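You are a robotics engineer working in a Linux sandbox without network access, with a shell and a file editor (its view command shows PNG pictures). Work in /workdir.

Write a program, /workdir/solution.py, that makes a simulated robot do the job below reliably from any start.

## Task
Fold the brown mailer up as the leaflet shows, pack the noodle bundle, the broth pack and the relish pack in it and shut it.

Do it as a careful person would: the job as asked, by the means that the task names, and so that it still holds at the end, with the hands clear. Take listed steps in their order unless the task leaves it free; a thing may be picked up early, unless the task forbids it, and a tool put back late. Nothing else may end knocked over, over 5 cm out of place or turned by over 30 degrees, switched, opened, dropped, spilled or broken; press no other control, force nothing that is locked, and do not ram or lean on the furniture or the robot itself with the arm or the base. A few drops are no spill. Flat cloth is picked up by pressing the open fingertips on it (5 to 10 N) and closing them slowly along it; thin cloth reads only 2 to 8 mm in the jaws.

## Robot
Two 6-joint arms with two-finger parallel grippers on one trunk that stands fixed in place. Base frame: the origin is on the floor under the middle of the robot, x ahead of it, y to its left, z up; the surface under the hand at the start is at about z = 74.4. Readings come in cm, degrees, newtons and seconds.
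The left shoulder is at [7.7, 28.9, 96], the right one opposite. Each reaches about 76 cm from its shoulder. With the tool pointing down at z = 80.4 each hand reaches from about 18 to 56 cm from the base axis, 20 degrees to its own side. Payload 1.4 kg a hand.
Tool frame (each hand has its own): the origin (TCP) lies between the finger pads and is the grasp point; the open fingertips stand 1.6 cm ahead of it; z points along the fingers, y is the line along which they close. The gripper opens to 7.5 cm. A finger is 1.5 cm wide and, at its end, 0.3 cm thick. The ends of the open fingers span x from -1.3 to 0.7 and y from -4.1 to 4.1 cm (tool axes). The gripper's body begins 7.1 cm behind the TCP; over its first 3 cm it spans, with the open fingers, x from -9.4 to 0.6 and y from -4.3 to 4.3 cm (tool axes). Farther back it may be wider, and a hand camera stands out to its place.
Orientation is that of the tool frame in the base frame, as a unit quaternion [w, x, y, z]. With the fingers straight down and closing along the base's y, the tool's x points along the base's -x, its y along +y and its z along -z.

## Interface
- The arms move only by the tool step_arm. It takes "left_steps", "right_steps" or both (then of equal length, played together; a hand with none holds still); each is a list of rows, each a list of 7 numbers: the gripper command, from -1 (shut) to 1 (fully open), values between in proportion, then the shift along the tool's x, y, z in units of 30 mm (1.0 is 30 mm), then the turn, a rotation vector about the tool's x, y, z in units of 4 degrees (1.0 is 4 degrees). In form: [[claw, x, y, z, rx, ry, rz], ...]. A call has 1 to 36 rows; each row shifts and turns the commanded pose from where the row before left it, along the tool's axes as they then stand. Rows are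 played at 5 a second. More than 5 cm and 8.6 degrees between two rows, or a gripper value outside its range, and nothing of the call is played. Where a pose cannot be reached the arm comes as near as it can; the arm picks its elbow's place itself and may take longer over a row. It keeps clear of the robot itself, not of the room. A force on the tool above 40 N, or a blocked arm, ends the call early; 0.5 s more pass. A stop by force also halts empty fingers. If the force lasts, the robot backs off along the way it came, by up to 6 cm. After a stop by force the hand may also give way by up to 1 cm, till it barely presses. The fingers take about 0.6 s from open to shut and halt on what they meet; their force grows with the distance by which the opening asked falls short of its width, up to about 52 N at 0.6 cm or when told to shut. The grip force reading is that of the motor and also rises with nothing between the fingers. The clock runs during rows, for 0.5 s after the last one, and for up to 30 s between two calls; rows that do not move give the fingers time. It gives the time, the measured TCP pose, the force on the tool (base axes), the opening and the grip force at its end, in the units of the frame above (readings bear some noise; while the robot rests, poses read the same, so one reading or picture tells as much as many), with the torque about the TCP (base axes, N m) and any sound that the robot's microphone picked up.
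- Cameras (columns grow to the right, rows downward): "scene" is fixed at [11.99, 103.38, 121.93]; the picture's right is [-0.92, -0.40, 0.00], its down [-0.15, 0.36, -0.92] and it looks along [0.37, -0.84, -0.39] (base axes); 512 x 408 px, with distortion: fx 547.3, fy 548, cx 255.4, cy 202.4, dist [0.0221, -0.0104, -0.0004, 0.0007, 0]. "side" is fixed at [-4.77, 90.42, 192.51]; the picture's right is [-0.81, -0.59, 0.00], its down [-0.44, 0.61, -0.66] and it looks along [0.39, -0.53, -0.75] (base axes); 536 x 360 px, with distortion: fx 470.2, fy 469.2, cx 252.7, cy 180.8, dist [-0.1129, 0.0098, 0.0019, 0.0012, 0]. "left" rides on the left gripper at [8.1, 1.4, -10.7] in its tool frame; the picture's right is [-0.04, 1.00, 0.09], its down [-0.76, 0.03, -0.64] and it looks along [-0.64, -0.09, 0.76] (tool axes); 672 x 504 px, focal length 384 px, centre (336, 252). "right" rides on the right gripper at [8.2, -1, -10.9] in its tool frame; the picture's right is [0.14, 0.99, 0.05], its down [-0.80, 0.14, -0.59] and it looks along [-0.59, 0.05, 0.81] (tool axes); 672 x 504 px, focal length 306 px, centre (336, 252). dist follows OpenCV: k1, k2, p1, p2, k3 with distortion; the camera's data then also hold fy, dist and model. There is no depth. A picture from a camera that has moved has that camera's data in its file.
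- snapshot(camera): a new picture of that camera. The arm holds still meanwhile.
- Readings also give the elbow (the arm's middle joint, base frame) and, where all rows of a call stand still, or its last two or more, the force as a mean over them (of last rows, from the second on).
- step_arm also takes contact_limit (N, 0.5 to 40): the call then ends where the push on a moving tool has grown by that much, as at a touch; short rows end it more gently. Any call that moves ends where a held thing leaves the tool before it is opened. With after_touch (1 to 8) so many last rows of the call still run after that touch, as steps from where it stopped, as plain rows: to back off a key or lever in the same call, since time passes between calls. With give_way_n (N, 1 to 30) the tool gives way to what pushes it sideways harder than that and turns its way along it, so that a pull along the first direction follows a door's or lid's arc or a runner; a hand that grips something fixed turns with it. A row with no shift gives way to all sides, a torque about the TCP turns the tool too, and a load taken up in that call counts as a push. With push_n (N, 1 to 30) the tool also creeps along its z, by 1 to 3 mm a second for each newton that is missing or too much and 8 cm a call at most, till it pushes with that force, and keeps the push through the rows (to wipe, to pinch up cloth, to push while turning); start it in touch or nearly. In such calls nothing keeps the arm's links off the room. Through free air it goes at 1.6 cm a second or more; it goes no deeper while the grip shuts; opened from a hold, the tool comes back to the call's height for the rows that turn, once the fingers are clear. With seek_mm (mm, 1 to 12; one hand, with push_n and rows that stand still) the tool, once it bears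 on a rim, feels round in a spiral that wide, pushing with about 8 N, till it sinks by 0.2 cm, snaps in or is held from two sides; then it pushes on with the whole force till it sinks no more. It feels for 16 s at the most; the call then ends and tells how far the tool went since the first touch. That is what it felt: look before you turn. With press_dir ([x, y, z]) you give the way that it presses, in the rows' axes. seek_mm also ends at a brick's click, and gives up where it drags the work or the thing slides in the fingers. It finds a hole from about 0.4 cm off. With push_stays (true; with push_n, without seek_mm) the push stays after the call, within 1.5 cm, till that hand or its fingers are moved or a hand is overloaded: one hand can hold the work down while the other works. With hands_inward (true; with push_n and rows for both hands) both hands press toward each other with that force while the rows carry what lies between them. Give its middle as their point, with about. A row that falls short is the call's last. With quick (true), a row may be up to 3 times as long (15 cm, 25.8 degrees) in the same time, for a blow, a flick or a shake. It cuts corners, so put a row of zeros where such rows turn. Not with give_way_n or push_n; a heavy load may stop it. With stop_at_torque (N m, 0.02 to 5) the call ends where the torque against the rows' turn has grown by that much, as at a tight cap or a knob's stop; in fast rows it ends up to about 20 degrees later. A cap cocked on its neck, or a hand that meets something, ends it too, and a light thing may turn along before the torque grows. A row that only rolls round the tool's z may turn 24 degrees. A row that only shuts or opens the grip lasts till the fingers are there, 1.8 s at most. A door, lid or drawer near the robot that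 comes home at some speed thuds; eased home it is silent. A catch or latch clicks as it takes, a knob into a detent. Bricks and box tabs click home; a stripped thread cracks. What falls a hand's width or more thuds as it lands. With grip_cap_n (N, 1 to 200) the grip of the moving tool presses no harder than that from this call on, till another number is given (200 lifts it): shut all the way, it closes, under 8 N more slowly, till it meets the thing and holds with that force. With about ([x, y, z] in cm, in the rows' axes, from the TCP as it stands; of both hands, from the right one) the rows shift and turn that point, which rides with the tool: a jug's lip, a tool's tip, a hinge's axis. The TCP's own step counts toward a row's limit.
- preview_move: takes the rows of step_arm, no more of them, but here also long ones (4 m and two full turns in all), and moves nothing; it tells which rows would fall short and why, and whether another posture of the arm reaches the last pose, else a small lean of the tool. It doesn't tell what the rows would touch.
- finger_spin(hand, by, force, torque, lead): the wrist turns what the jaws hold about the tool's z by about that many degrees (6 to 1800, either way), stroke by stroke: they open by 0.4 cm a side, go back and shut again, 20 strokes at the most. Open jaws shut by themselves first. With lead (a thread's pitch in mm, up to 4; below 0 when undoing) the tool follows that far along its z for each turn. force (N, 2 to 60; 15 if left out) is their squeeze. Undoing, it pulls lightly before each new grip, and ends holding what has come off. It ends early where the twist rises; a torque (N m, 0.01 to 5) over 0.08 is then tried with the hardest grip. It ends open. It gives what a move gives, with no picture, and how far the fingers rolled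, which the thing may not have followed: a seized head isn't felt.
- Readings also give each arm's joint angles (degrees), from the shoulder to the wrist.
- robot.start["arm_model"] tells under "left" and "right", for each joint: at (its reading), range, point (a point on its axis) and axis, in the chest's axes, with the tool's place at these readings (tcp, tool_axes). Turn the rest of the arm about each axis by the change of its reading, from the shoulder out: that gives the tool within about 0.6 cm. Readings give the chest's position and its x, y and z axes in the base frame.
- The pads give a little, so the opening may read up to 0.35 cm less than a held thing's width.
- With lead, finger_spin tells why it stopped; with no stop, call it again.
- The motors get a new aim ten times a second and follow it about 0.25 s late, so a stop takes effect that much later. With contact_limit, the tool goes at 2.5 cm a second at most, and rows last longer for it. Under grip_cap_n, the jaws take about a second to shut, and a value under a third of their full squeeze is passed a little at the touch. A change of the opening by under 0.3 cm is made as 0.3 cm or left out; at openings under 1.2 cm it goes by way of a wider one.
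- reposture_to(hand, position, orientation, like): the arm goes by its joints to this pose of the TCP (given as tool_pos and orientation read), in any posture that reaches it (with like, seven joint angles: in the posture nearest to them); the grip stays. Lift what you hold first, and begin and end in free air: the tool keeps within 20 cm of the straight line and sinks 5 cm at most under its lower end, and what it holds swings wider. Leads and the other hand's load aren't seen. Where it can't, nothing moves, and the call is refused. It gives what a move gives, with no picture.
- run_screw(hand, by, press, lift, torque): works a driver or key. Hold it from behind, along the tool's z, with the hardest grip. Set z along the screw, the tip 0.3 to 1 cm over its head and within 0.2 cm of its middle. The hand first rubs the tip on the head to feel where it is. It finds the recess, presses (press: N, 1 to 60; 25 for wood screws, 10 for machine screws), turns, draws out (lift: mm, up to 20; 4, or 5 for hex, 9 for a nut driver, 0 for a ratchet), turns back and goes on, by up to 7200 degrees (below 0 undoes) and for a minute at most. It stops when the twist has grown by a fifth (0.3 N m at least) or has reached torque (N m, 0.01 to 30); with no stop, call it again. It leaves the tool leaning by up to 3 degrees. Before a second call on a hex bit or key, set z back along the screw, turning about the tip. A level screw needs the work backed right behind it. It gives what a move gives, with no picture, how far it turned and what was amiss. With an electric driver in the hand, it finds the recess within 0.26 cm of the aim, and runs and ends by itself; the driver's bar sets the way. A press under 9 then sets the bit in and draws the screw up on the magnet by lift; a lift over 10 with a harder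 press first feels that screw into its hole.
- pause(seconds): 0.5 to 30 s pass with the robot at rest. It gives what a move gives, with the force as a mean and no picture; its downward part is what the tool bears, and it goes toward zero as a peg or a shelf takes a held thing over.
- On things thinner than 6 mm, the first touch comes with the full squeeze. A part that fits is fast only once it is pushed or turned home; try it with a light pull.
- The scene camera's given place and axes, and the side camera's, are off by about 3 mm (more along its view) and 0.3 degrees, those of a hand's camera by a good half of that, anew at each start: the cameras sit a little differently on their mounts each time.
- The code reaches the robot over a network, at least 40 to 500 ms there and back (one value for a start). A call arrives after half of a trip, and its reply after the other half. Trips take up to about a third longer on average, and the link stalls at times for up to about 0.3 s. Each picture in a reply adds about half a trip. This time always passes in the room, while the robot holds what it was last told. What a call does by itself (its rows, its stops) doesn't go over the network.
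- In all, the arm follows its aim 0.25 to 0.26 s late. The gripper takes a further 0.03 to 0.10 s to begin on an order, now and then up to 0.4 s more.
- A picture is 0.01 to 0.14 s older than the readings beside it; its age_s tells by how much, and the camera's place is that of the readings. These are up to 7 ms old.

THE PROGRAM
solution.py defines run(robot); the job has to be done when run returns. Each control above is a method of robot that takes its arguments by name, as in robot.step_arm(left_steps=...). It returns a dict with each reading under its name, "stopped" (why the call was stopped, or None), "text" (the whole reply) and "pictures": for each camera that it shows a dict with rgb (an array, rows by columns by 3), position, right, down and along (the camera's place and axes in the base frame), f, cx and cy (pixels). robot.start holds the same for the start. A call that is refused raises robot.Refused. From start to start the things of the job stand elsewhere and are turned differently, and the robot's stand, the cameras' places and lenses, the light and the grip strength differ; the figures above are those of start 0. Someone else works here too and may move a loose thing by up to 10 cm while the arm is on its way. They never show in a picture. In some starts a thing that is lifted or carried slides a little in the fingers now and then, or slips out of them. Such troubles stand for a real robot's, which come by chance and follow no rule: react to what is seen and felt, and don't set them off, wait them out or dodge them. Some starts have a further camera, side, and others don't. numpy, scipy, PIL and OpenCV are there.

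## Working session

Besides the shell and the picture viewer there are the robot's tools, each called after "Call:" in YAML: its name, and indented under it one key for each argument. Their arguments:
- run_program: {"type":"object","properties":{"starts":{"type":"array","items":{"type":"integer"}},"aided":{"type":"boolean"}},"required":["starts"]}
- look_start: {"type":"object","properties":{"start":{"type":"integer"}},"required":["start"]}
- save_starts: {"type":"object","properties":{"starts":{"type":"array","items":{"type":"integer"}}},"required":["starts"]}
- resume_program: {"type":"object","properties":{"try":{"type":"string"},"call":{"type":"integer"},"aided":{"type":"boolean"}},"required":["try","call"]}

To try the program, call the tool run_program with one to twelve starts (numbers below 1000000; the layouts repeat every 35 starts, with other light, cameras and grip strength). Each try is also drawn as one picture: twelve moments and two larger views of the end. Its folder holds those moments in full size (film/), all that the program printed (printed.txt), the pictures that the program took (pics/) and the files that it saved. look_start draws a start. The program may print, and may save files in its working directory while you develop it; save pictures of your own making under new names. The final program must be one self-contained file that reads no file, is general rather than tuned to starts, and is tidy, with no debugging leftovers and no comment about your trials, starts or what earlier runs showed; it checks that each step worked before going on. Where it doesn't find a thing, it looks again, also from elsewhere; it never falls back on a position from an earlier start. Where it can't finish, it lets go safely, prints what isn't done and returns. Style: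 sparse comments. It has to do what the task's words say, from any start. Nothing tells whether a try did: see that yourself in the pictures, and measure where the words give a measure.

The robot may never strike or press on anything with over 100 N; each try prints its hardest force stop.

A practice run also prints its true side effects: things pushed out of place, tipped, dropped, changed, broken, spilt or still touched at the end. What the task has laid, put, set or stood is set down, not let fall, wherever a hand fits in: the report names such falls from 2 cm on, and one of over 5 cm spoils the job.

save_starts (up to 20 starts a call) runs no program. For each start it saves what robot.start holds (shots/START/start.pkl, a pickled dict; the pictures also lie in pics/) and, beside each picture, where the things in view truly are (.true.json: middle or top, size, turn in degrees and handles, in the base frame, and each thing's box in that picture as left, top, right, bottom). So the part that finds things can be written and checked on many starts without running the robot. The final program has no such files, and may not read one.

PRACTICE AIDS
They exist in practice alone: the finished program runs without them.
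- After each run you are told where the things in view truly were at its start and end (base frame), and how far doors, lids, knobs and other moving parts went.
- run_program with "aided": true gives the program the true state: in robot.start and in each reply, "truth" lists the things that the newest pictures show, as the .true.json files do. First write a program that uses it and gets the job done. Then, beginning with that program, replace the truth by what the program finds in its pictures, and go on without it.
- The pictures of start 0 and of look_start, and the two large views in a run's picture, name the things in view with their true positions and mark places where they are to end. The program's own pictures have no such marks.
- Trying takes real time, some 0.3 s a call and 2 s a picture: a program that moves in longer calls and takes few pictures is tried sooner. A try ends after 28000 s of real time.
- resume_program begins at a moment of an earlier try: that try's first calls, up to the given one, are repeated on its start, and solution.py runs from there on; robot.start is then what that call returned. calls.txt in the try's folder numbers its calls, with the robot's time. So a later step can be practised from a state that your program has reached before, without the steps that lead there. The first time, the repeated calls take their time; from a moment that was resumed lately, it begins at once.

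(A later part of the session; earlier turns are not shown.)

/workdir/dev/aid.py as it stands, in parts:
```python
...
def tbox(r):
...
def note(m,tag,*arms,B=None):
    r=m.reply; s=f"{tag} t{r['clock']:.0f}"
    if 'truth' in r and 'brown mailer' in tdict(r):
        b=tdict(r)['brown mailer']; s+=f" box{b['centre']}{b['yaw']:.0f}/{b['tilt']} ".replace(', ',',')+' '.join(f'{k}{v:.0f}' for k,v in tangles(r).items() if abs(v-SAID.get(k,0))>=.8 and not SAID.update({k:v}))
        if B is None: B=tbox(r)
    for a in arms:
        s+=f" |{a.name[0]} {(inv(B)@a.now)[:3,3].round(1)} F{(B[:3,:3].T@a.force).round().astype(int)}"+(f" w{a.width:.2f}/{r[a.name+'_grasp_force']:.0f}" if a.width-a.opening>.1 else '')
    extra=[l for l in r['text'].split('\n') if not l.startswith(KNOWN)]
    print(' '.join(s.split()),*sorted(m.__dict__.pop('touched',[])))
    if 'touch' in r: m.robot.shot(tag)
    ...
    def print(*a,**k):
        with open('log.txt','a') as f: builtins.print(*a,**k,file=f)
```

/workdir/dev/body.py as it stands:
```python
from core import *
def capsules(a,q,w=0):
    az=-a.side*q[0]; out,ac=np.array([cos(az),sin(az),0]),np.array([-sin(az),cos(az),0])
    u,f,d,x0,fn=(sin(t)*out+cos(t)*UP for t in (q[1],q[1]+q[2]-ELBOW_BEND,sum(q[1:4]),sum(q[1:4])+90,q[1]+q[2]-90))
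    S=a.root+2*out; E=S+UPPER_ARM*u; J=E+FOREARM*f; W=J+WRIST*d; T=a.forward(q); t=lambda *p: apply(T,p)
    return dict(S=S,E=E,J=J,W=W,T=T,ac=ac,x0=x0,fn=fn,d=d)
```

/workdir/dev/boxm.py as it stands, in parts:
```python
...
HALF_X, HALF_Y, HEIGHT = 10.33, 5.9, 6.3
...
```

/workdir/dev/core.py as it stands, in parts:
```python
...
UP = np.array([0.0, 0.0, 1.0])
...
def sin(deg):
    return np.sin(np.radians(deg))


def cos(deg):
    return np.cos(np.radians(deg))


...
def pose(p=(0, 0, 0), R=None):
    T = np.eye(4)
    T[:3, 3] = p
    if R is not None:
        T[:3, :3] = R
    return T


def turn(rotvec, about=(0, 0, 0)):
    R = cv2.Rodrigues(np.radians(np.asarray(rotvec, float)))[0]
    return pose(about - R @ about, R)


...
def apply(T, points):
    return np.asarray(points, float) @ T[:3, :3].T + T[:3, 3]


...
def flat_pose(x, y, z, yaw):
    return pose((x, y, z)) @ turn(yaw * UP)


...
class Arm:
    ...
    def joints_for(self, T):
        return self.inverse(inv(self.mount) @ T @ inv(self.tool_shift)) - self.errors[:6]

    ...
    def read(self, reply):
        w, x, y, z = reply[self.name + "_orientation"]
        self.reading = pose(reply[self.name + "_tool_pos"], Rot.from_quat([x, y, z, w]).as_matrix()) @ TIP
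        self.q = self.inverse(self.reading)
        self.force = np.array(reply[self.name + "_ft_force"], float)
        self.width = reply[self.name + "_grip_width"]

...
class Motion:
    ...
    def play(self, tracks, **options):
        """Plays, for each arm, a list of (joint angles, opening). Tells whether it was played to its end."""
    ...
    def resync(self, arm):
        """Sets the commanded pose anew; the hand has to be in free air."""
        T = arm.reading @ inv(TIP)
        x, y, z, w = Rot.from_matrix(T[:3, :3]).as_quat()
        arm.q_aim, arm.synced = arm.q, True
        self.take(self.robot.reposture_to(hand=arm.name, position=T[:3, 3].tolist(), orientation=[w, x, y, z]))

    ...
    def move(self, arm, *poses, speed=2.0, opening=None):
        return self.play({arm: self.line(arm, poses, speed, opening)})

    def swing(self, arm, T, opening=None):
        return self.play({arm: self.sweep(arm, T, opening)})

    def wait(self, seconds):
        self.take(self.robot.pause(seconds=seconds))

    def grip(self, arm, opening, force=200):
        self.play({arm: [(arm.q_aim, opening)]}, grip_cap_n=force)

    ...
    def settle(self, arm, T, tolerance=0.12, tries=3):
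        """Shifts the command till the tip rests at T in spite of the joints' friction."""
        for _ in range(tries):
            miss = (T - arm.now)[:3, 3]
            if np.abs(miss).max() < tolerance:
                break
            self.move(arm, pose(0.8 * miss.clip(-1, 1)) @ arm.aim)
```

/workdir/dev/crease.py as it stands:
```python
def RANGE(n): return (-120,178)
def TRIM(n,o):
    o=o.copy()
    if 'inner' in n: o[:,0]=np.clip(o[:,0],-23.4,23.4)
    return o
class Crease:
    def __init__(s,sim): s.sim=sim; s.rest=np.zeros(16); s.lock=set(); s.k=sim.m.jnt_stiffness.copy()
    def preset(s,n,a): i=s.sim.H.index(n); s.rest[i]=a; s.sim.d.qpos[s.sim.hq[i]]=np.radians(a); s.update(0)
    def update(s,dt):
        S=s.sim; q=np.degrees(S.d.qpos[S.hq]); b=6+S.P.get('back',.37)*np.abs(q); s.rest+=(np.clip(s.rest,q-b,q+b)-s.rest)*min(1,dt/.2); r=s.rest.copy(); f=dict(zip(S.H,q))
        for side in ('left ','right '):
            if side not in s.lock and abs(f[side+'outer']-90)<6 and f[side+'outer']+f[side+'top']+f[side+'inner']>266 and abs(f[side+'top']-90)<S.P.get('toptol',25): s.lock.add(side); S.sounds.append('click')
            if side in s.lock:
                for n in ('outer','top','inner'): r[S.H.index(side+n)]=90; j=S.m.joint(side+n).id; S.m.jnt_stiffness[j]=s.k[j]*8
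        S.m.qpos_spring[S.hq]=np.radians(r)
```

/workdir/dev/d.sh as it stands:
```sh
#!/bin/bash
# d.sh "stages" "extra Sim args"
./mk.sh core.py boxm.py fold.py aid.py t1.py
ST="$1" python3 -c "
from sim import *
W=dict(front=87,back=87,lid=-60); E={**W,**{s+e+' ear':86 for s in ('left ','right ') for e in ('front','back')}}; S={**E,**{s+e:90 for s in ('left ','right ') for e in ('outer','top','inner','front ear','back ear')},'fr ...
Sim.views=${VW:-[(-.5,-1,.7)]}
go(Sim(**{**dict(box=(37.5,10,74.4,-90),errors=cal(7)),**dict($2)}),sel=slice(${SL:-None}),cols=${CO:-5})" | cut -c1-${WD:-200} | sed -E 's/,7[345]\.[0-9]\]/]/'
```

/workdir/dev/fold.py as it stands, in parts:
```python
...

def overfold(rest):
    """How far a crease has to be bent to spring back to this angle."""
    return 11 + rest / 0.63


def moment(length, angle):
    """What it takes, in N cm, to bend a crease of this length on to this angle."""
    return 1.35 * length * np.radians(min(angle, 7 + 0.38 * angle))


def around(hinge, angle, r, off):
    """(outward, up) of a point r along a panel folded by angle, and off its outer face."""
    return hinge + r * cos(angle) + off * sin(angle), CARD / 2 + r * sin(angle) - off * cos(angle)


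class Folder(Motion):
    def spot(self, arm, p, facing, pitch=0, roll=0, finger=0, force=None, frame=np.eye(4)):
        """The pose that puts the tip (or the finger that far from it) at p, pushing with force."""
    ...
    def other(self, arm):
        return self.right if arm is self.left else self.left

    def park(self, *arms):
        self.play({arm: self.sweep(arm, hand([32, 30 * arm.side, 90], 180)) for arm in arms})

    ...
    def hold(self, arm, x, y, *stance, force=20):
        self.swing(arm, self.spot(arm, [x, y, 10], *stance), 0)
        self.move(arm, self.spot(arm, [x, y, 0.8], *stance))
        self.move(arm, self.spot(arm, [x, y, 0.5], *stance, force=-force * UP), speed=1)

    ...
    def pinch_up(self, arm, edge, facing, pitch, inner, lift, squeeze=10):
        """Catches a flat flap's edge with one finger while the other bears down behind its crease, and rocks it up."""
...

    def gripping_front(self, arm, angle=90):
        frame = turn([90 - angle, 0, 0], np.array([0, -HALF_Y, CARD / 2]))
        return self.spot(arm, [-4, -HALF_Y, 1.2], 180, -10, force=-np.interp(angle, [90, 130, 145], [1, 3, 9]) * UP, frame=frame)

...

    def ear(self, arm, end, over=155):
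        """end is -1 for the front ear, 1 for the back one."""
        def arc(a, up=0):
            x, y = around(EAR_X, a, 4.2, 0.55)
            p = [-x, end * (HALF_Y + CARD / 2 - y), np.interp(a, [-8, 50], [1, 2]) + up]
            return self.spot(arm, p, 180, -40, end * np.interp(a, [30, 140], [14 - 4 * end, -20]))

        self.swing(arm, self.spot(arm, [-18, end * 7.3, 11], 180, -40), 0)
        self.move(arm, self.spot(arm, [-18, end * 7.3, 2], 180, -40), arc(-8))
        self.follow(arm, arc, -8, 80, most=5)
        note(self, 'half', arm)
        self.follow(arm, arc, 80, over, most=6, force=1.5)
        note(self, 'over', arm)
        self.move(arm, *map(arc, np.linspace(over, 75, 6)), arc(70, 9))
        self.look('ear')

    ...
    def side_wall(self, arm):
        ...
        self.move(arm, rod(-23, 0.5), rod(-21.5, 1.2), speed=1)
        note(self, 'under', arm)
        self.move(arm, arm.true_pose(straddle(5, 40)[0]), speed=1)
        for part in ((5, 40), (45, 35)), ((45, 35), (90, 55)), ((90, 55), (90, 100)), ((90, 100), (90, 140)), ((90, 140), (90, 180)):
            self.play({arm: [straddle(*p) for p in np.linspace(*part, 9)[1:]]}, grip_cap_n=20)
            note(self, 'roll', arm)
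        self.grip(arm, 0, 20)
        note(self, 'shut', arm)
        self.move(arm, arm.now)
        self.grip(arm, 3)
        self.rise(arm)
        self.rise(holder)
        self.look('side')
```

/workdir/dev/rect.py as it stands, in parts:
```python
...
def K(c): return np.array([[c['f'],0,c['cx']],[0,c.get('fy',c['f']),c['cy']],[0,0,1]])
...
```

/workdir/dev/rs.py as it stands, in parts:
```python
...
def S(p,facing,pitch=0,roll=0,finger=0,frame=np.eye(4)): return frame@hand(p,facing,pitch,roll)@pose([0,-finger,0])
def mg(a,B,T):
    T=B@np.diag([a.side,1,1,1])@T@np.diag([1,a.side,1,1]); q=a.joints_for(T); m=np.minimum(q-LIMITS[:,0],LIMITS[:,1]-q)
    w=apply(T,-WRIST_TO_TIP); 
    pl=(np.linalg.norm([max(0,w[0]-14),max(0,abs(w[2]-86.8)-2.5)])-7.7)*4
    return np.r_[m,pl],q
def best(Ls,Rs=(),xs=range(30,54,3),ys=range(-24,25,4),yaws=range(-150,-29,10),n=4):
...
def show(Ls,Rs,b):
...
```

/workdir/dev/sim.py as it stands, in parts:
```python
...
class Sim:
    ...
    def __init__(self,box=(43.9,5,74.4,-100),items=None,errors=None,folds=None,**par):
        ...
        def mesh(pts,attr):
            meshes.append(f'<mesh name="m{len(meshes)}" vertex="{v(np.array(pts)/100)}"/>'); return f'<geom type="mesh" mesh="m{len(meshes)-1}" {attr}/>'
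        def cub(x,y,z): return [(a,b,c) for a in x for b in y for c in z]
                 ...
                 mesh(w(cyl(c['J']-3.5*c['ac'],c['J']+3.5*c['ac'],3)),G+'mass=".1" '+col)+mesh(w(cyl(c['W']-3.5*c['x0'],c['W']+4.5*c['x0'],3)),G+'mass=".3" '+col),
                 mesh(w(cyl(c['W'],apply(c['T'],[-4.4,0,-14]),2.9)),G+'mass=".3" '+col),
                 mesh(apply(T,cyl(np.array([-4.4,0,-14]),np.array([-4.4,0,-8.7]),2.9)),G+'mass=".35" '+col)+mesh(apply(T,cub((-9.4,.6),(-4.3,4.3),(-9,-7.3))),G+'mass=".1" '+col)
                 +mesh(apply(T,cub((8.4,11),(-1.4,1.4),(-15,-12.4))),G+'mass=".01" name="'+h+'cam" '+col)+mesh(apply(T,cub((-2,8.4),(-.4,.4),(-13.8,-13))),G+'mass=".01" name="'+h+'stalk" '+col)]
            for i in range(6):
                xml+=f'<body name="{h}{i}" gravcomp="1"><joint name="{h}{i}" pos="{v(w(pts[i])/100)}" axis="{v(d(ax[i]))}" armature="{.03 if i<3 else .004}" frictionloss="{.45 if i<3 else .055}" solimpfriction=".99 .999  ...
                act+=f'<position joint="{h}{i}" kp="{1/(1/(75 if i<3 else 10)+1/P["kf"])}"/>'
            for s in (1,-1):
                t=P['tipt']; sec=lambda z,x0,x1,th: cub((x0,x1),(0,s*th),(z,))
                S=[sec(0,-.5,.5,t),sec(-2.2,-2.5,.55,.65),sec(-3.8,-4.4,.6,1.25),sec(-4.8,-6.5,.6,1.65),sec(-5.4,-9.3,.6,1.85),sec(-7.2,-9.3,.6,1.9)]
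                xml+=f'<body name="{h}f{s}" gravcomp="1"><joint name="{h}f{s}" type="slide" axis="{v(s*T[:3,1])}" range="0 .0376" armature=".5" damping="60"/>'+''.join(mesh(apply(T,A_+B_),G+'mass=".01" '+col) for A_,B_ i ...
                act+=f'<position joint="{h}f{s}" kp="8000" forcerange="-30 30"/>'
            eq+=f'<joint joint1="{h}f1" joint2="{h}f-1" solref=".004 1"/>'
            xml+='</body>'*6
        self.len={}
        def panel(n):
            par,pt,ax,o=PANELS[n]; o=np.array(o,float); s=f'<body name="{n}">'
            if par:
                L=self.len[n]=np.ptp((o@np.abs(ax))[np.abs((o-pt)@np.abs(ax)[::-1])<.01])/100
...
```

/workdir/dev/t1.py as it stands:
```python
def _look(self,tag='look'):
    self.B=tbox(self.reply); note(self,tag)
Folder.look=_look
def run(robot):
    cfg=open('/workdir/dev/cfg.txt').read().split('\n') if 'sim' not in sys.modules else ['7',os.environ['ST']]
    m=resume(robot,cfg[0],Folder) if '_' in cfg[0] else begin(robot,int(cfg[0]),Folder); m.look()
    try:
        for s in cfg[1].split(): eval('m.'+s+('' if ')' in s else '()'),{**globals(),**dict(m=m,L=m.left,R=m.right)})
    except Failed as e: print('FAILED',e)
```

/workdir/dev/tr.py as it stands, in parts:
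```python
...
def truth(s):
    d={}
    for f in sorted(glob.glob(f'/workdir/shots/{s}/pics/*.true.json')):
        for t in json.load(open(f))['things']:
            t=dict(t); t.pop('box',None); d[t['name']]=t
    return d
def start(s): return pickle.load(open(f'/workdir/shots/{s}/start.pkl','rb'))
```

```bash
cd /workdir/dev && sed -i 's/def RANGE(n): return (-120,178)/def RANGE(n): return (-10,178)/' crease.py && python3 - <<'EOF'
s=open('fold.py').read()
a=s.index("    def gripping_front"); b=s.index("    def ear(")
s=s[:a]+'''    def on_front(self, arm, wall=90, base=0, force=None):
        """The hand on the front wall, when that and the base stand at these angles to the counter."""
        y, z = around(-HALF_Y, base, 2 * HALF_Y, 0)
        return self.spot(arm, [GRIP_X, 0, 0.6], 180, GRIP_PITCH, force=force, frame=pose([0, -y, z]) @ turn([90 - wall, 0, 0]))

    def grab_front(self, arm):
        def closing(opening, z=0.0, force=None):
            p = np.array([GRIP_X, -5.5, 0.5 + z]) + (1 - opening / 7.5) * np.array([0, -0.25, 0.8])
            return self.spot(arm, p, 180, GRIP_PITCH, 0, opening / 2, force)

        self.move(arm, closing(7.5, 5), closing(7.5, 0.3))
        self.play({arm: [(arm.joints_for(closing(w, 0, -min(10, 2.5 * w) * UP)), w) for w in np.linspace(7.5, 0, 16)]}, grip_cap_n=200)
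        self.move(arm, self.on_front(arm))
        self.look('closed')
        note(self, 'closed', arm)

    def tow(self, arm, goal):
        """Draws the mailer, held by its front wall, over the counter."""
        self.move(arm, self.on_front(arm))
        self.B = goal
        self.move(arm, self.on_front(arm), speed=1)
        self.move(arm, self.on_front(arm, force=-18 * UP))
        self.look('towed')

    def front_wall(self, arm):
        self.pinch_up(arm, (-4, -12.2), 180, -10, 1, 28)
        self.pinch_up(arm, (-4, -12.3), 180, -10, 1, 48, 7)
        self.grab_front(arm)

    def back_wall(self, arm, over=143):
        """Turns the base up and over the back wall, which stays on the counter."""
        holder = self.other(arm)

        def arc(a, thrust=0.0, load=1.0):
            along = np.array([0, -cos(a), sin(a)])
            force = load * (moment(20, a) + 6) / (2 * HALF_Y) * np.cross(along, [1, 0, 0]) - thrust * along
            return self.on_front(arm, max(a - 10, 90 - a / 4), a, force)

        self.hold(holder, -6, 10, 200, -28, force=15)
        self.move(arm, *map(arc, np.linspace(5, 85, 17)))
        self.move(arm, arc(85, 6))
        note(self, 'up', arm, holder)
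        self.move(holder, holder.now, self.spot(holder, [-9, 13, 6], 200, -28), self.spot(holder, [-24, 12, 24], 200, -28))
        self.park(holder)
        note(self, 'left', arm)
        for part in np.split(np.linspace(88, over, 18), 3):
            self.move(arm, *[arc(a, 5) for a in part])
            note(self, 'up %.0f' % part[-1], arm)
        self.wait(8)
        note(self, 'over', arm)
        self.move(arm, *[arc(a, 0, 0) for a in np.linspace(over, 0, 30)])
        self.move(arm, self.on_front(arm, force=-5 * UP))
        self.look('back')

'''+s[b:]
s=s.replace("\n\ndef overfold","GRIP_X, GRIP_PITCH = -6.3, -22\n\n\ndef overfold",1)
open('fold.py','w').write(s)
EOF
./d.sh "grab_front(L) back_wall(L)" "box=(36,-2,74.8,-52),folds={'front':29}"
```

```text
look t1 box[36.0,-2.0]-52/0 F29
closed t11 box[36.6,-1.3]-54/0 F5 !PLATFORM_left_cam_-0.4 !PLATFORM_left_cam_-2.2 L(cam):platform L:front
closed t11 box[36.6,-1.3]-54/0 |l [-5.6 -7.2 1.1] F[0 0 0]
up t23 box[36.6,-1.3]-54/0 |l [-7.8 5.3 11.1] F[0 0 0] |r [ 6.1 8.9 -0.8] F[-1 0 13] R:back
FAILED the right hand cannot reach [51.4 -1.1 79.4] [ 27.  81.  13.  83.  62. -75.]
```

View /tmp/a.png

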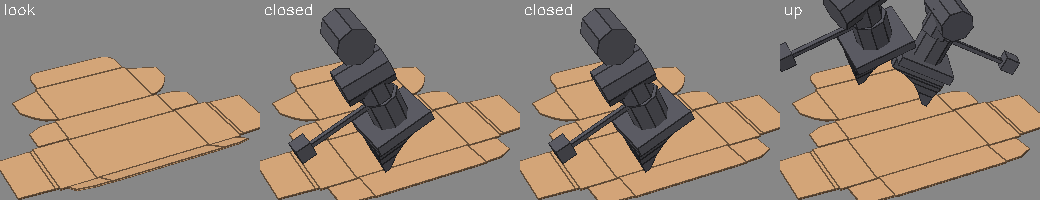

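```bash
cd /workdir/dev && python3 - <<'EOF'
s=open('rs.py').read()
s=s.replace("    return np.r_[m,pl],q","    w=apply(T,[9.5,0,-13.5]); cm=(np.linalg.norm([max(0,w[0]-14),max(0,abs(w[2]-86.8)-2.5)])-2)*8\n    return np.r_[m,1.5*pl,cm],q")
open('rs.py','w').write(s)
EOF
cat > /tmp/q.py <<'EOF'
from rs import *
def arc(b,ab,x=-4,pitch=-10):
    y,z=around(-HALF_Y,b,2*HALF_Y,0)
    return S([x,0,.9],180,pitch,frame=pose([0,-y,z])@turn([90-ab,0,0]))
for pitch,x in ((-22,-6.3),(-30,-5)):
  for fa,hp in ((200,-28),(190,-35),(180,-40)):
    P=[S([-4,-12.2,0],180,-10,0,-3.75),S([-4,-5,.3],180,-10,48,3.75)]
    Ls=P+[arc(b,ab,x,pitch) for b,ab in ((0,90),(45,80),(85,75),(110,100),(125,115),(143,133))]
    H=[S([-6,10,.3],fa,hp),S([-12,11,4],fa,hp),S([-22,11,14],fa,hp-10)]
    b=best(Ls,H,n=3,xs=range(30,44,2),ys=range(-20,12,2),yaws=range(-80,-30,5)); print(pitch,fa,hp,b,show(Ls,H[:1],b[0][1:4]))
EOF
./py /tmp/q.py
```

```text
-22 200 -28 [(6, 32, 0, -60, 'l7J4'), (6, 32, -2, -60, 'l2J8'), (5, 32, -4, -60, 'r2J4')]  7/J8 40/J5 6/J8 27/J8 53/J3 45/J4 31/J4 6/J4 | 53/J4 | 6 -4 6 5 2 2 4 5
-22 190 -35 [(-2, 30, 4, -65, 'l0J8'), (-2, 30, 2, -65, 'l0J8'), (-2, 30, 0, -65, 'l0J8')]  -2/J8 41/J4 1/J8 24/J8 43/J3 43/J4 26/J4 -1/J4 | 52/J6 | 7 -3 5 7 4 4 6 5
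-22 180 -40 [(-10, 30, 8, -65, 'r2J4'), (-10, 30, 2, -70, 'l7J4'), (-10, 30, 0, -70, 'l7J4')]  -2/J8 38/J4 1/J8 24/J8 38/J3 40/J4 23/J4 -4/J4 | 43/J6 | 7 -2 6 8 6 5 6 6
-30 200 -28 [(9, 32, -2, -65, 'l2J7'), (9, 32, -4, -65, 'l2J7'), (9, 32, -6, -65, 'l2J7')]  13/J7 38/J4 9/J7 34/J8 50/J3 53/J4 37/J4 10/J4 | 56/J6 | 6 -4 6 5 2 2 4 6
-30 190 -35 [(3, 32, 4, -65, 'l7J4'), (3, 32, 2, -65, 'r2J4'), (2, 30, 0, -70, 'l0J7')]  13/J7 36/J4 9/J7 33/J3 41/J3 50/J4 32/J4 3/J4 | 50/J6 | 7 -3 5 7 4 4 6 6
-30 180 -40 [(-1, 30, 4, -70, 'l7J4'), (-1, 30, 2, -70, 'r2J4'), (-3, 30, 6, -70, 'l7J4')]  2/J7 35/J4 2/J7 30/J8 39/J3 48/J4 29/J4 -1/J4 | 43/J6 | 7 -2 6 8 6 6 6 6
```

```bash
cd /workdir/dev && cat > /tmp/q.py <<'EOF'
from rs import *
def arc(b,ab,x=-6.3,pitch=-22):
    y,z=around(-HALF_Y,b,2*HALF_Y,0)
    return S([x,0,.9],180,pitch,frame=pose([0,-y,z])@turn([90-ab,0,0]))
P=[S([-4,-12.2,0],180,-10,0,-3.75),S([-4,-5,.3],180,-10,48,3.75)]
Ls=P+[arc(b,ab) for b,ab in ((0,90),(85,75),(118,108))]
for fa,hp in ((200,-25),(190,-20)):
    H=[S([-6,10,.3],fa,hp),S([-14,10,5],fa,-10),S([-22,10,14],fa+20,-15)]
    b=best(Ls,H,n=3,xs=range(30,44,2),ys=range(-20,16,2),yaws=range(-90,-30,5)); print(fa,hp,b,show(Ls,H[:1],b[0][1:4]))
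E=[arc(118,108),arc(146,136)]
for b in ((30,4,-70),(28,2,-60),(30,0,-55),(30,-2,-50)): print(b,show(E,[],b))
EOF
./py /tmp/q.py
```

```text
200 -25 [(23, 34, -2, -70, 'r2J4'), (23, 34, -4, -70, 'r2J4'), (23, 34, -6, -70, 'r2J4')]  24/J7 26/J4 28/J7 60/J3 26/J4 | 56/J4 | 6 -4 6 1 2
190 -20 [(20, 34, 0, -75, 'l4J4'), (20, 34, -4, -70, 'r2J4'), (19, 34, 4, -75, 'l4J4')]  24/J7 20/J4 31/J7 58/J3 20/J4 | 48/J4 | 6 -5 5 0 0
(30, 4, -70)  30/J4 -22/J4 | |
(28, 2, -60)  42/J4 10/J4 | |
(30, 0, -55)  45/J4 15/J4 | |
(30, -2, -50)  50/J4 27/J4 | |
```

```bash
cd /workdir/dev && cat rect.py tr.py; sed -n 1,25p base0.py | cut -c1-220; python3 - <<'EOF'
import json
for s in range(35):
  d={}
  for c in ('scene','side','left','right'):
    try:
      for t in json.load(open(f'/workdir/shots/{s}/pics/000_{c}.true.json'))['things']: d[t['name']]=t
    except FileNotFoundError: pass
  print(s,' '.join(f"{k[:2] if k!='brown mailer' else 'M'}({t['centre'][0]:.0f},{t['centre'][1]:.0f},{t.get('yaw',0):.0f})" for k,t in sorted(d.items()) if 'centre' in t and not k.startswith('brown mailer ') and 'goal' not in k))
EOF
```

```text
from base0 import *
from tr import *
from scipy.optimize import least_squares
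def K(c): return np.array([[c['f'],0,c['cx']],[0,c.get('fy',c['f']),c['cy']],[0,0,1]])
def pnp(c,P,U):
    P=np.c_[np.array(P,float),np.zeros(len(P))]; ok,rv,tv=cv2.solvePnP(P,np.array(U,float),K(c),None)
    print('res',(cv2.projectPoints(P,rv,tv,K(c),None)[0][:,0]-U).ravel()); return rv,tv
def rect(c,rv,tv,x0,x1,y0,y1,s):
    X,Y=np.meshgrid(np.arange(x0,x1,1/s),np.arange(y1,y0,-1/s))
    U=cv2.projectPoints(np.c_[X.ravel(),Y.ravel(),0*X.ravel()],rv,tv,K(c),None)[0].reshape(*X.shape,2).astype('f4')
    im=cv2.remap(c['rgb'],U[...,0],U[...,1],cv2.INTER_CUBIC)[...,::-1].copy()
    for x in range(x0,x1):
        for y in range(y0,y1): cv2.circle(im,(int((x-x0)*s),int((y1-y)*s)),2 if x%5==0 and y%5==0 else 1,(255,0,0) if x%5 or y%5 else (0,0,255),-1)
    return im
if __name__=='__main__':
  L=pickle.load(open('../runs/007_start0/log.pkl','rb'))
  c=start(0)['pictures']['left']
  rv,tv=pnp(c,[(10.33,-5.9),(-10.33,-5.9),(16.63,-5.9),(-16.63,-5.9),(10,-12.16),(-10,-12.16),(-10.33,5.9),(-9.22,12.23)],[(186,149),(420,157),(123,146),(486,159),(175,75),(429,84),(402,263),(387,303)])
  a=rect(c,rv,tv,-25,25,-14,32,20)
  c=L[0][2]; f=lambda u:[(671-x,503-y) for x,y in u]
  rv,tv=pnp(c,[(-10.33,5.9),(10.33,5.9),(-9.22,12.23),(9.22,12.23),(-16.63,5.9),(16.63,5.9),(-9.22,23.8),(9.22,23.8),(16.63,-5.9)],f([(244,376),(471,359),(261,318),(437,310),(174,380),(538,355),(262,245),(403,241),(602,497)]))
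  b=rect(c,rv,tv,-25,25,-14,32,20)
  cv2.imwrite('/tmp/a.png',np.hstack([a,b]))
import json,glob,pickle
def truth(s):
    d={}
    for f in sorted(glob.glob(f'/workdir/shots/{s}/pics/*.true.json')):
        for t in json.load(open(f))['things']:
            t=dict(t); t.pop('box',None); d[t['name']]=t
    return d
def start(s): return pickle.load(open(f'/workdir/shots/{s}/start.pkl','rb'))
import numpy as np, cv2, pickle
from scipy.spatial.transform import Rotation as Rot
np.set_printoptions(precision=2,suppress=True,linewidth=200)
def pose(r,h):
    q=r[h+'_orientation']; return np.array(r[h+'_tool_pos'],float),Rot.from_quat([q[1],q[2],q[3],q[0]]).as_matrix()
def unit(v): v=np.array(v,float); return v/np.linalg.norm(v)
def frame(z,x):
    z=unit(z); x=np.array(x,float); x=unit(x-z*(x@z)); return np.c_[x,np.cross(z,x),z]
def rows(p0,R0,p1,R1,g,n=None):
    rv=Rot.from_matrix(R0.T@R1).as_rotvec()
    if n is None: n=int(max(1,np.ceil(np.linalg.norm(p1-p0)/3),np.ceil(np.degrees(np.linalg.norm(rv))/7)))
    out=[];R=R0
    for i in range(n):
        out.append([g,*(R.T@(p1-p0)/n/3),*(np.degrees(rv)/n/4)]); R=R@Rot.from_rotvec(rv/n).as_matrix()
    return [[float(v) for v in r] for r in out]
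SIGN={'left':1,'right':-1}
LIM=np.array([[-148,173],[-88,118],[2,175],[-88,88],[2,178],[-118,118]],float)
def ik(h,p,R):
    s=SIGN[h]; x,z=R[:,0],R[:,2]
    w=np.asarray(p)-16.63*z-4.39*x-[6,30*s,96]
    a=np.arctan2(w[1],w[0]); r=np.array([np.cos(a),np.sin(a),0]); n=np.array([-r[1],r[0],0])
    pit=np.arctan2(z@r,z[2])%(2*np.pi)
    d=np.sin(pit)*r+[0,0,np.cos(pit)]
    j=w-7.4*d; u,v=j@r-2.0,j[2]
    L=np.hypot(u,v); c=(L*L-26.4**2-25.22**2)/(2*26.4*25.22)
0 br(27,28,77) M(44,5,-100) no(34,-30,96) re(65,-17,162)
1 br(22,-33,-116) M(33,3,-103) no(36,44,-44) re(41,-23,-100)
2 br(20,-38,104) M(36,-7,124) no(34,29,-164) re(42,-36,42)
3 br(40,42,52) M(46,6,37) no(49,-22,161) re(38,-39,-92)
4 br(39,-29,-28) M(36,12,-81) no(43,45,-146) re(50,-12,-91)
5 br(29,-32,-46) M(30,2,-97) no(38,42,-160) re(42,-33,116)
6 br(54,-36,34) M(43,2,-165) no(56,22,129) re(34,-28,-97)
7 br(52,48,17) M(38,10,-102) no(30,-19,-50) re(39,-39,-151)
8 br(40,41,3) M(45,2,-67) no(42,-27,-71) re(54,-26,167)
9 br(41,-24,24) M(42,6,-84) no(27,40,-37) re(60,-14,70)
10 br(63,-39,-161) M(43,-0,-152) no(33,-28,54) re(43,22,-9)
11 br(38,30,24) M(41,6,135) no(40,-30,-85) re(28,-34,33)
12 br(38,-43,79) M(28,-6,-79) no(35,30,130) re(48,-30,134)
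13 br(48,-29,-105) M(43,12,-55) no(38,40,-143) re(59,-26,-105)
14 br(36,-25,-142) M(42,16,19) no(35,52,-155) re(38,-12,-53)
15 br(32,-23,-4) M(41,16,60) no(39,45,-142) re(39,-8,77)
16 br(38,-47,98) M(41,-9,-105) no(60,21,134) re(50,-36,-16)
17 br(38,53,-48) M(41,8,-63) no(32,-17,69) re(66,-15,32)
18 br(39,-27,-101) M(44,11,-65) no(54,44,-89) re(58,-17,165)
19 br(61,-29,-18) M(45,8,-85) no(54,36,37) re(48,-28,68)
20 br(46,-36,-132) M(48,5,100) no(32,35,134) re(39,-26,-180)
21 br(40,-29,99) M(51,-3,19) no(51,35,46) re(50,-20,119)
22 br(40,59,35) M(36,13,-83) no(26,-31,-65) re(30,-20,-18)
23 br(43,32,-98) M(42,-20,-13) no(24,-43,-109) re(41,-41,4)
24 br(52,-35,4) M(42,-0,-105) no(62,26,153) re(60,-25,149)
25 br(35,38,49) M(33,-5,-88) no(54,-31,-53) re(33,-46,-6)
26 br(66,-18,53) M(41,1,-64) no(37,43,35) re(57,-32,-162)
27 br(39,31,54) M(43,-22,-13) no(57,-42,-154) re(32,-42,-172)
28 br(23,-35,-88) M(36,11,146) no(40,41,74) re(23,-23,170)
29 br(50,-20,118) M(42,14,-87) no(38,49,-133) re(34,-20,-115)
30 br(38,-25,-166) M(38,27,-172) no(44,48,-120) re(58,-0,-64)
31 br(32,17,85) M(39,-6,-133) no(34,-44,-33) re(37,-31,-49)
32 br(19,-43,-96) M(31,-4,-99) no(42,30,54) re(32,-35,8)
33 br(62,-47,-9) M(44,-3,-120) no(57,25,-73) re(72,-25,-177)
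34 br(34,28,-92) M(41,-11,-110) no(29,-42,47) re(52,-38,57)
```

```bash
cd /workdir/dev && cat > top.py <<'EOF'
from rect import *
import sys
def top(c,z,s=1.7,x0=0,x1=90,y0=-75,y1=75):
    Y,X=np.meshgrid(np.arange(y1,y0,-1/s),np.arange(x1,x0,-1/s)); R=np.array([c['right'],c['down'],c['along']],float)
    P=(np.c_[X.ravel(),Y.ravel(),0*X.ravel()+z]-c['position'])@R.T
    U=cv2.projectPoints(P,np.zeros(3),np.zeros(3),K(c),np.array(c.get('dist',[0]*5),float))[0].reshape(*X.shape,2).astype('f4')
    im=cv2.remap(c['rgb'],U[...,0],U[...,1],cv2.INTER_LINEAR)[...,::-1].copy()
    for x in range(20,x1,20):
        for y in range(-60,61,30): cv2.circle(im,(int((y1-y)*s),int((x1-x)*s)),1,(0,255,0),-1)
    return im
if __name__=='__main__':
  o=[]
  for s in range(35):
    p=start(s)['pictures']
    if 'side' in p: im=top(p['side'],truth(s)['brown mailer']['centre'][2]); cv2.putText(im,str(s),(2,14),0,.5,(0,255,255),1); o.append(im)
  print(len(o)); o=o[:24]; o+=[o[0]*0]*(-len(o)%4); cv2.imwrite('/tmp/a.png',np.vstack([np.hstack(o[i:i+4]) for i in range(0,len(o),4)]))
EOF
./py top.py
```

```text
35
```

View /tmp/a.png

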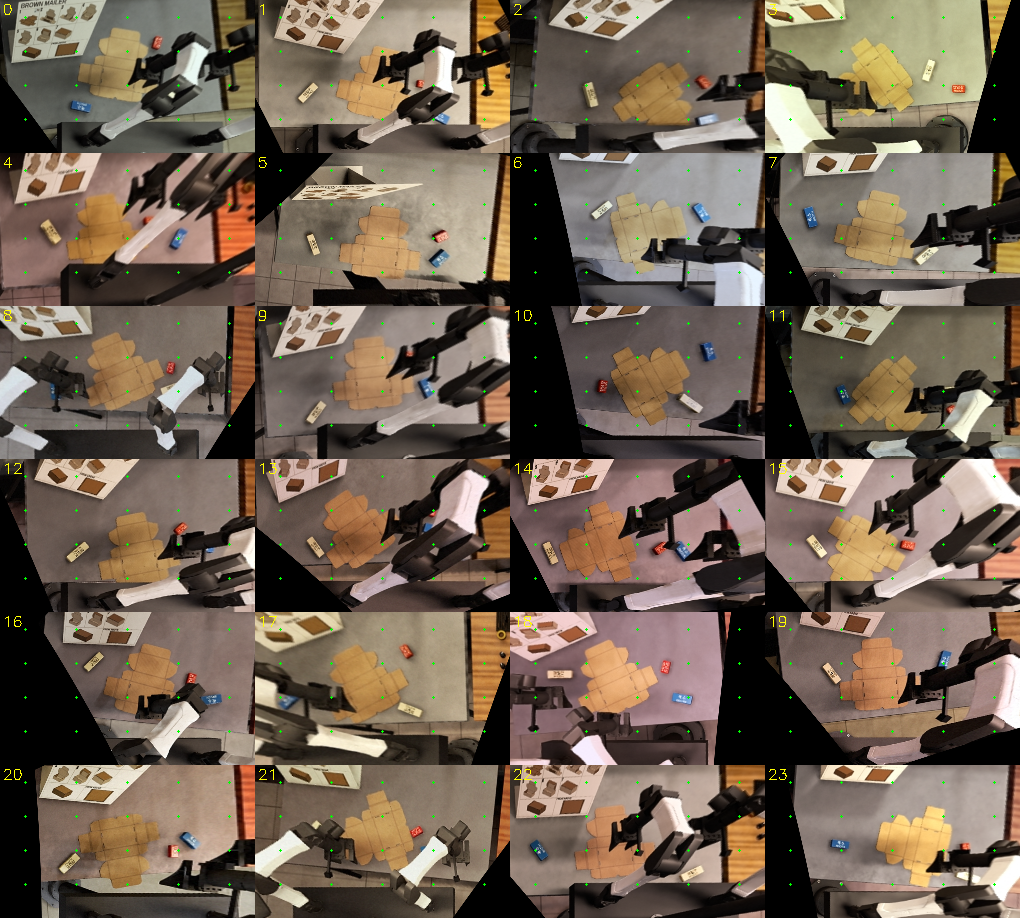

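```bash
cd /workdir/dev && cat > /tmp/q.py <<'EOF'
from top import *
o=[]
for s in (8,19,21,10,20,13,24,25,26,27,28,29,30,31,33,34):
    p=start(s)['pictures']; im=top(p['side'],truth(s)['brown mailer']['centre'][2],2,10,85,-64,64); cv2.putText(im,str(s),(2,14),0,.5,(0,255,255),1); im[110,::4]=(0,0,255); o.append(im)
cv2.imwrite('/tmp/a.png',np.vstack([np.hstack(o[i:i+4]) for i in range(0,len(o),4)]))
EOF
./py /tmp/q.py
```

```text
(no output)
```

View /tmp/a.png

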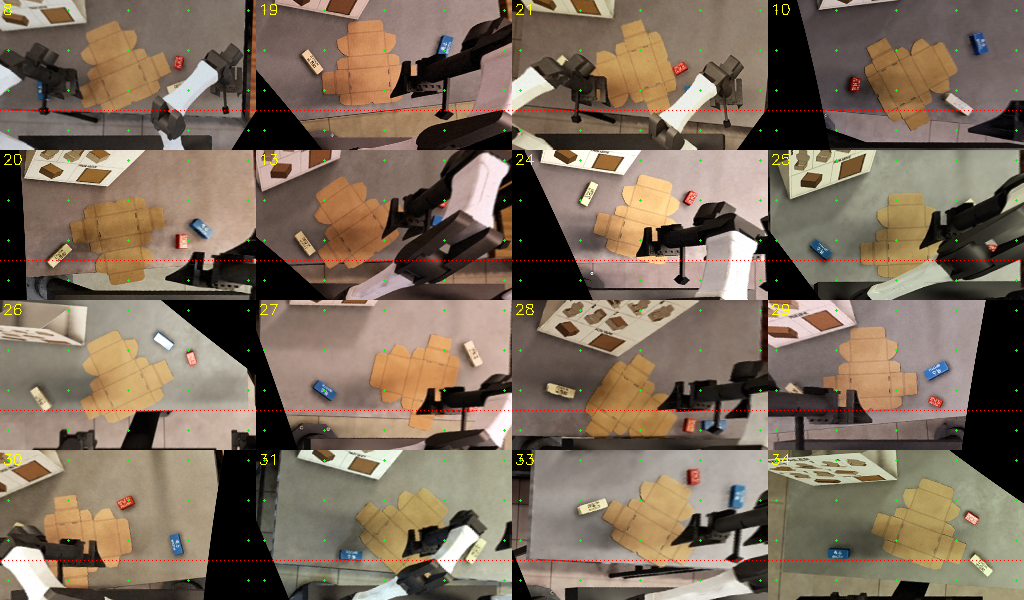

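```bash
cd /workdir/dev && python3 - <<'EOF'
s=open('fold.py').read()
s=s.replace("        self.move(arm, closing(7.5, 5), closing(7.5, 0.3))","        self.swing(arm, closing(7.5, 5), 7.5)\n        self.move(arm, closing(7.5, 0.3))")
s=s.replace("""        self.move(arm, self.on_front(arm, force=-18 * UP))
""","")
a=s.index("        self.hold(holder, -6, 10"); b=s.index("    def ear(")
s=s[:a]+'''        self.tow(arm, self.place(arm, 34, -2, -70))
        self.hold(holder, -6, 10, 200, -25, force=15)
        self.move(arm, *map(arc, np.linspace(5, 85, 17)))
        self.move(arm, arc(85, 6))
        note(self, 'up', arm, holder)
        self.move(holder, holder.now, self.spot(holder, [-8, 10.5, 2], 200, -25), self.spot(holder, [-14, 10.5, 5], 200, -10),
                  self.spot(holder, [-22, 10, 14], 220, -15))
        self.park(holder)
        note(self, 'left', arm)
        self.move(arm, *[arc(a, 6) for a in np.linspace(88, 118, 10)])
        note(self, 'beyond', arm)
        self.B = self.place(arm, 32, -2, -48)
        self.move(arm, arc(120, 6), speed=1)
        note(self, 'turned', arm)
        for a in np.linspace(120, over, 4)[1:]:
            self.move(arm, arc(a, 5), speed=0.5)
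            note(self, 'to %.0f' % a, arm)
        self.wait(8)
        note(self, 'over', arm)
        self.move(arm, *[arc(a, 0, 0) for a in np.linspace(over, 85, 12)])
        note(self, 'back', arm)
        self.B = self.place(arm, 38, -4, -70)
        self.move(arm, *[arc(a, 0, 0) for a in np.linspace(60, 0, 12)], speed=1.2)
        self.look('back')

    def place(self, arm, x, y, yaw):
        return flat_pose(x, arm.side * y, self.B[2, 3], arm.side * (yaw + 90) - 90)

'''+s[b:]
open('fold.py','w').write(s)
EOF
./d.sh "grab_front(L) back_wall(L)" "box=(37.2,9.9,74.8,-77),folds={'front':29}"
```

```text
look t1 box[37.2,9.9]-77/0 F29
closed t10 box[37.8,9.7]-76/0 F90 L:base L:front
closed t10 box[37.8,9.7]-76/0 |l [-6.9 -6.3 2.6] F[-7 -4 24] w0.28/0
towed t14 box[37.9,-0.3]-67/0 F82 L:front
up t26 box[42.3,1.6,80.4]-72/67 F11 B67 |l [-6.8 -2.7 7.3] F[-3 -7 12] w0.27/0 |r [ 6.2 5.2 -6.3] F[ 0 1 12] L:front R:back
FAILED the right hand cannot reach [ 54.1 -12.4  83.6] [ 20.  75.  14.  88.  78. -62.]
```

```bash
cd /workdir/dev && python3 - <<'EOF'
s=open('fold.py').read()
s=s.replace("""        self.play({arm: [(arm.joints_for(closing(w, 0, -min(10, 2.5 * w) * UP)), w) for w in np.linspace(7.5, 0, 16)]}, grip_cap_n=200)
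""","""        for ws in np.split(np.linspace(7.5, 0, 16), 4):
            self.play({arm: [(arm.joints_for(closing(w, 0, -min(10, 2.5 * w) * UP)), w) for w in ws]}, grip_cap_n=200)
            note(self, 'closing', arm)
""")
open('/tmp/fold_dbg.py','w').write(s)
EOF
cp fold.py /tmp/fold_keep.py; cp /tmp/fold_dbg.py fold.py; VW="[(1,-.1,.2)]" ./d.sh "grab_front(L)" "box=(37.2,9.9,74.8,-77),folds={'front':29}"; cp /tmp/fold_keep.py fold.py
```

```text
look t1 box[37.2,9.9]-77/0 F29
closing t6 box[37.2,9.9]-77/0 |l [-7. -8.9 0.2] F[-1 0 9] L:base
closing t8 box[37.2,9.9]-77/0 F39 |l [-7. -9. 0.7] F[-3 -4 20] w4.40/0 L:base L:front
closing t9 box[37.3,9.9]-77/0 F60 |l [-6.9 -8.3 1.8] F[-5 -5 25] w2.45/0 L:front
closing t10 box[38.1,9.8]-76/0 F89 |l [-6.7 -6.2 2.7] F[-5 -3 17] w0.28/0 L:front
closed t11 box[38.1,9.8]-76/0 L:front
closed t11 box[38.1,9.8]-76/0 |l [-6.8 -6.3 2.5] F[-7 -3 22] w0.28/0
```

```bash
cd /workdir/dev && python3 - <<'EOF'
s=open('fold.py').read()
s=s.replace("""        self.move(arm, self.on_front(arm))
        self.look('closed')
""","""        self.grip(arm, 1.6)
        self.move(arm, self.on_front(arm))
        self.settle(arm, self.on_front(arm), 0.2, 2)
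        self.grip(arm, 0)
        self.look('closed')
""")
open('fold.py','w').write(s)
EOF
./d.sh "grab_front(L) back_wall(L)" "box=(37.2,9.9,74.8,-77),folds={'front':29}"
```

```text
look t1 box[37.2,9.9]-77/0 F29
closed t14 box[39.5,9.7]-76/0 F84 L:base L:front
closed t14 box[39.5,9.7]-76/0 |l [-6.4 -6.5 1.4] F[-2 0 10] w0.29/0
towed t18 box[36.0,-1.7]-69/0 F87 L:front
up t30 box[40.9,0.3,80.7]-71/76 F-1 B76 Rt-6 Ri-5 |l [-6.6 -1.7 6.9] F[-2 -4 9] w0.29/0 |r [ 6.4 4.3 -6.5] F[ 0 1 12] L:front R(5):base R(cam):right inner R:back
left t36 box[42.2,0.6,80.8]-69/73 F2 B71 Lo-7 Ro-1 Rt-0 Ri-0 lid1 |l [-6.5 -2.1 6.8] F[ 0 -3 7] w0.29/0 L:front R(5):base R(cam):right inner R:back
beyond t39 box[45.2,1.8,80.7]-69/104 F3 B103 Lo-1 lid0 |l [-6.4 1.6 6.5] F[-1 1 11] w0.29/0 L:front
turned t41 box[43.0,6.8,79.6]-51/51 F60 B53 LFe-1 Lo0 Ro-0 lid-3 Lw1 |l [-6.4 -3.2 5.8] F[ 1 -1 3] w0.29/0 L:front
to 128 t42 box[43.2,7.3,79.5]-50/50 F70 |l [-6.4 -2.9 5.7] F[ 2 -2 5] w0.29/0 L:front
to 135 t44 box[43.3,7.7,79.3]-51/47 F83 |l [-6.4 -2.9 5.3] F[ 1 -3 6] w0.29/0 L:front
to 143 t45 box[45.3,9.7,78.2]-51/32 F102 |l [-6.3 -3.8 4.2] F[ 0 -2 3] w0.29/0 L:front
over t48 box[45.6,10.1,78.0]-51/31 LFe-0 Lw-0 |l [-6.3 -4. 4.1] F[-1 -1 3] w0.29/0 L:front
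back t51 box[39.2,5.0,82.6]-48/31 F45 Lo-1 |l [-6.1 -5.4 4.8] F[ 0 0 -1] w0.29/0 L:front
back t55 box[38.9,-4.3]-70/0 F88 B55 Lo0 L:front
```

```bash
cd /workdir/dev && python3 - <<'EOF'
s=open('fold.py').read()
s=s.replace("""        self.grip(arm, 1.6)
        self.move(arm, self.on_front(arm))
""","""        self.move(arm, arm.now)
        self.look()
        self.grip(arm, 1.8)
        self.move(arm, self.on_front(arm))
""")
s=s.replace("-6, 10, 200, -25","-6, 10.8, 178, -25").replace("[-8, 10.5, 2], 200","[-8, 11.3, 2], 178").replace("[-14, 10.5, 5], 200","[-14, 11.3, 5], 180").replace("[-22, 10, 14], 220","[-22, 11, 14], 210")
open('fold.py','w').write(s)
s=open('aid.py').read()
s=s.replace("if B is None: B=tbox(r)","if B is None: B=m.B if b['tilt']>8 else tbox(r)")
open('aid.py','w').write(s)
EOF
VW="[(1,-.5,.5)]" ./d.sh "grab_front(L) back_wall(L)" "box=(37.2,9.9,74.8,-77),folds={'front':29}"
```

```text
look t1 box[37.2,9.9]-77/0 F29
look t10 box[37.8,9.8]-76/0 F89 L:base L:front
closed t15 box[40.2,9.9]-75/0 F86 L:front
closed t15 box[40.2,9.9]-75/0 |l [-6.1 -6.4 1.2] F[-5 -1 16] w0.29/0
towed t19 box[35.8,-1.0]-69/0 F86 L:front
up t31 box[40.8,1.1,80.8]-71/81 F-6 B80 |l [-6.3 4.4 12.7] F[-1 -3 8] w0.29/0 |r [ 6.4 10.1 -0.8] F[ 0 0 13] L:front R:back
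FAILED the right hand cannot reach [ 54.  -17.5  88.8] [ 14.  65.  22.  90.  75. -65.]
```

```bash
cd /workdir/dev && python3 - <<'EOF'
s=open('sim.py').read()
s=s.replace("sec=lambda z,x0,x1,th: cub((x0,x1),(0,s*th),(z,))","sec=lambda z,x0,x1,th,t0=0: cub((x0,x1),(s*t0,s*th),(z,))")
s=s.replace("S=[sec(0,-.5,.5,t),sec(-2.2,-2.5,.55,.65),sec(-3.8,-4.4,.6,1.25),sec(-4.8,-6.5,.6,1.65),sec(-5.4,-9.3,.6,1.85),sec(-7.2,-9.3,.6,1.9)]",
 "S=[sec(0,-.5,.5,t)+sec(-7.2,-7.4,.6,1.9)+sec(-5.4,-5.6,.6,1.7),sec(-3.8,-4.2,-3,1.15,.1)+sec(-5.4,-9.3,-3,1.7,.1)+sec(-7.2,-9.3,-3,1.85,.1)]")
s=s.replace("mesh(apply(T,A_+B_),G+'mass=\".01\" '+col) for A_,B_ in zip(S,S[1:]))","mesh(apply(T,A_),G+'mass=\".02\" '+col) for A_ in S)")
open('sim.py','w').write(s)
EOF
VW="[(1,-.5,.5)]" ./d.sh "grab_front(L) back_wall(L)" "box=(37.2,9.9,74.8,-77),folds={'front':29}"
```

```text
look t1 box[37.2,9.9]-77/0 F29
look t10 box[39.2,9.0]-78/2 F85 B2 L:base L:front
closed t15 box[40.4,8.6]-78/2 F86 L:front
closed t15 box[40.4,8.6]-78/2 |l [-6.3 -6. 0.8] F[1 2 1]
towed t19 box[34.7,-1.4]-69/3 B3 L:base L:front
up t31 box[41.3,0.4,79.5]-73/50 F29 B50 Rt-1 Ri-1 |l [-6.6 3. 11.7] F[ 0 -4 4] w0.24/0 |r [ 6.5 10.8 -1. ] F[ 0 1 12] L:base L:front R:back
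left t37 box[44.2,3.3,78.8]-69/38 F38 B38 |l [-7.8 5. 10.9] F[-1 -5 1] L:front R:back R:base
beyond t40 box[48.1,3.9,78.4]-69/35 F75 B35 Lt-1 Li-1 |l [-7. 10.8 9.7] F[-1 0 2] w0.18/0 L:front
turned t42 box[43.1,8.5,78.6]-48/37 F74 B36 |l [-7.2 11.5 9.7] F[ 0 7 -2] L:front
to 128 t43 box[43.8,9.1,78.5]-47/36 F82 |l [-7.2 12.6 9.1] F[-2 5 -3] L:front
to 135 t44 box[44.6,9.5,78.3]-48/33 F94 B33 Lo1 |l [-7. 13.6 8.1] F[ 0 5 -1] L:front
to 143 t46 box[45.6,10.3,77.8]-48/28 F105 B29 Lo0 lid-1 |l [-6.9 14.6 6.9] F[ -1 -14 10] w0.12/0 L:front
over t49 box[45.9,10.6,77.9]-48/30 F104 |l [-6.8 14.9 6.8] F[ 1 -5 5] w0.19/0 L:front
back t52 box[39.5,5.0,82.7]-47/31 F45 B27 Lo-1 Lt-0 Li-0 Ro-2 lid-4 |l [-6.5 4.6 12.4] F[ 0 0 -1] w0.25/0 L:front
back t56 box[38.6,-4.9]-71/1 F88 Lo0 Ro-0 Rt-0 L:front
```

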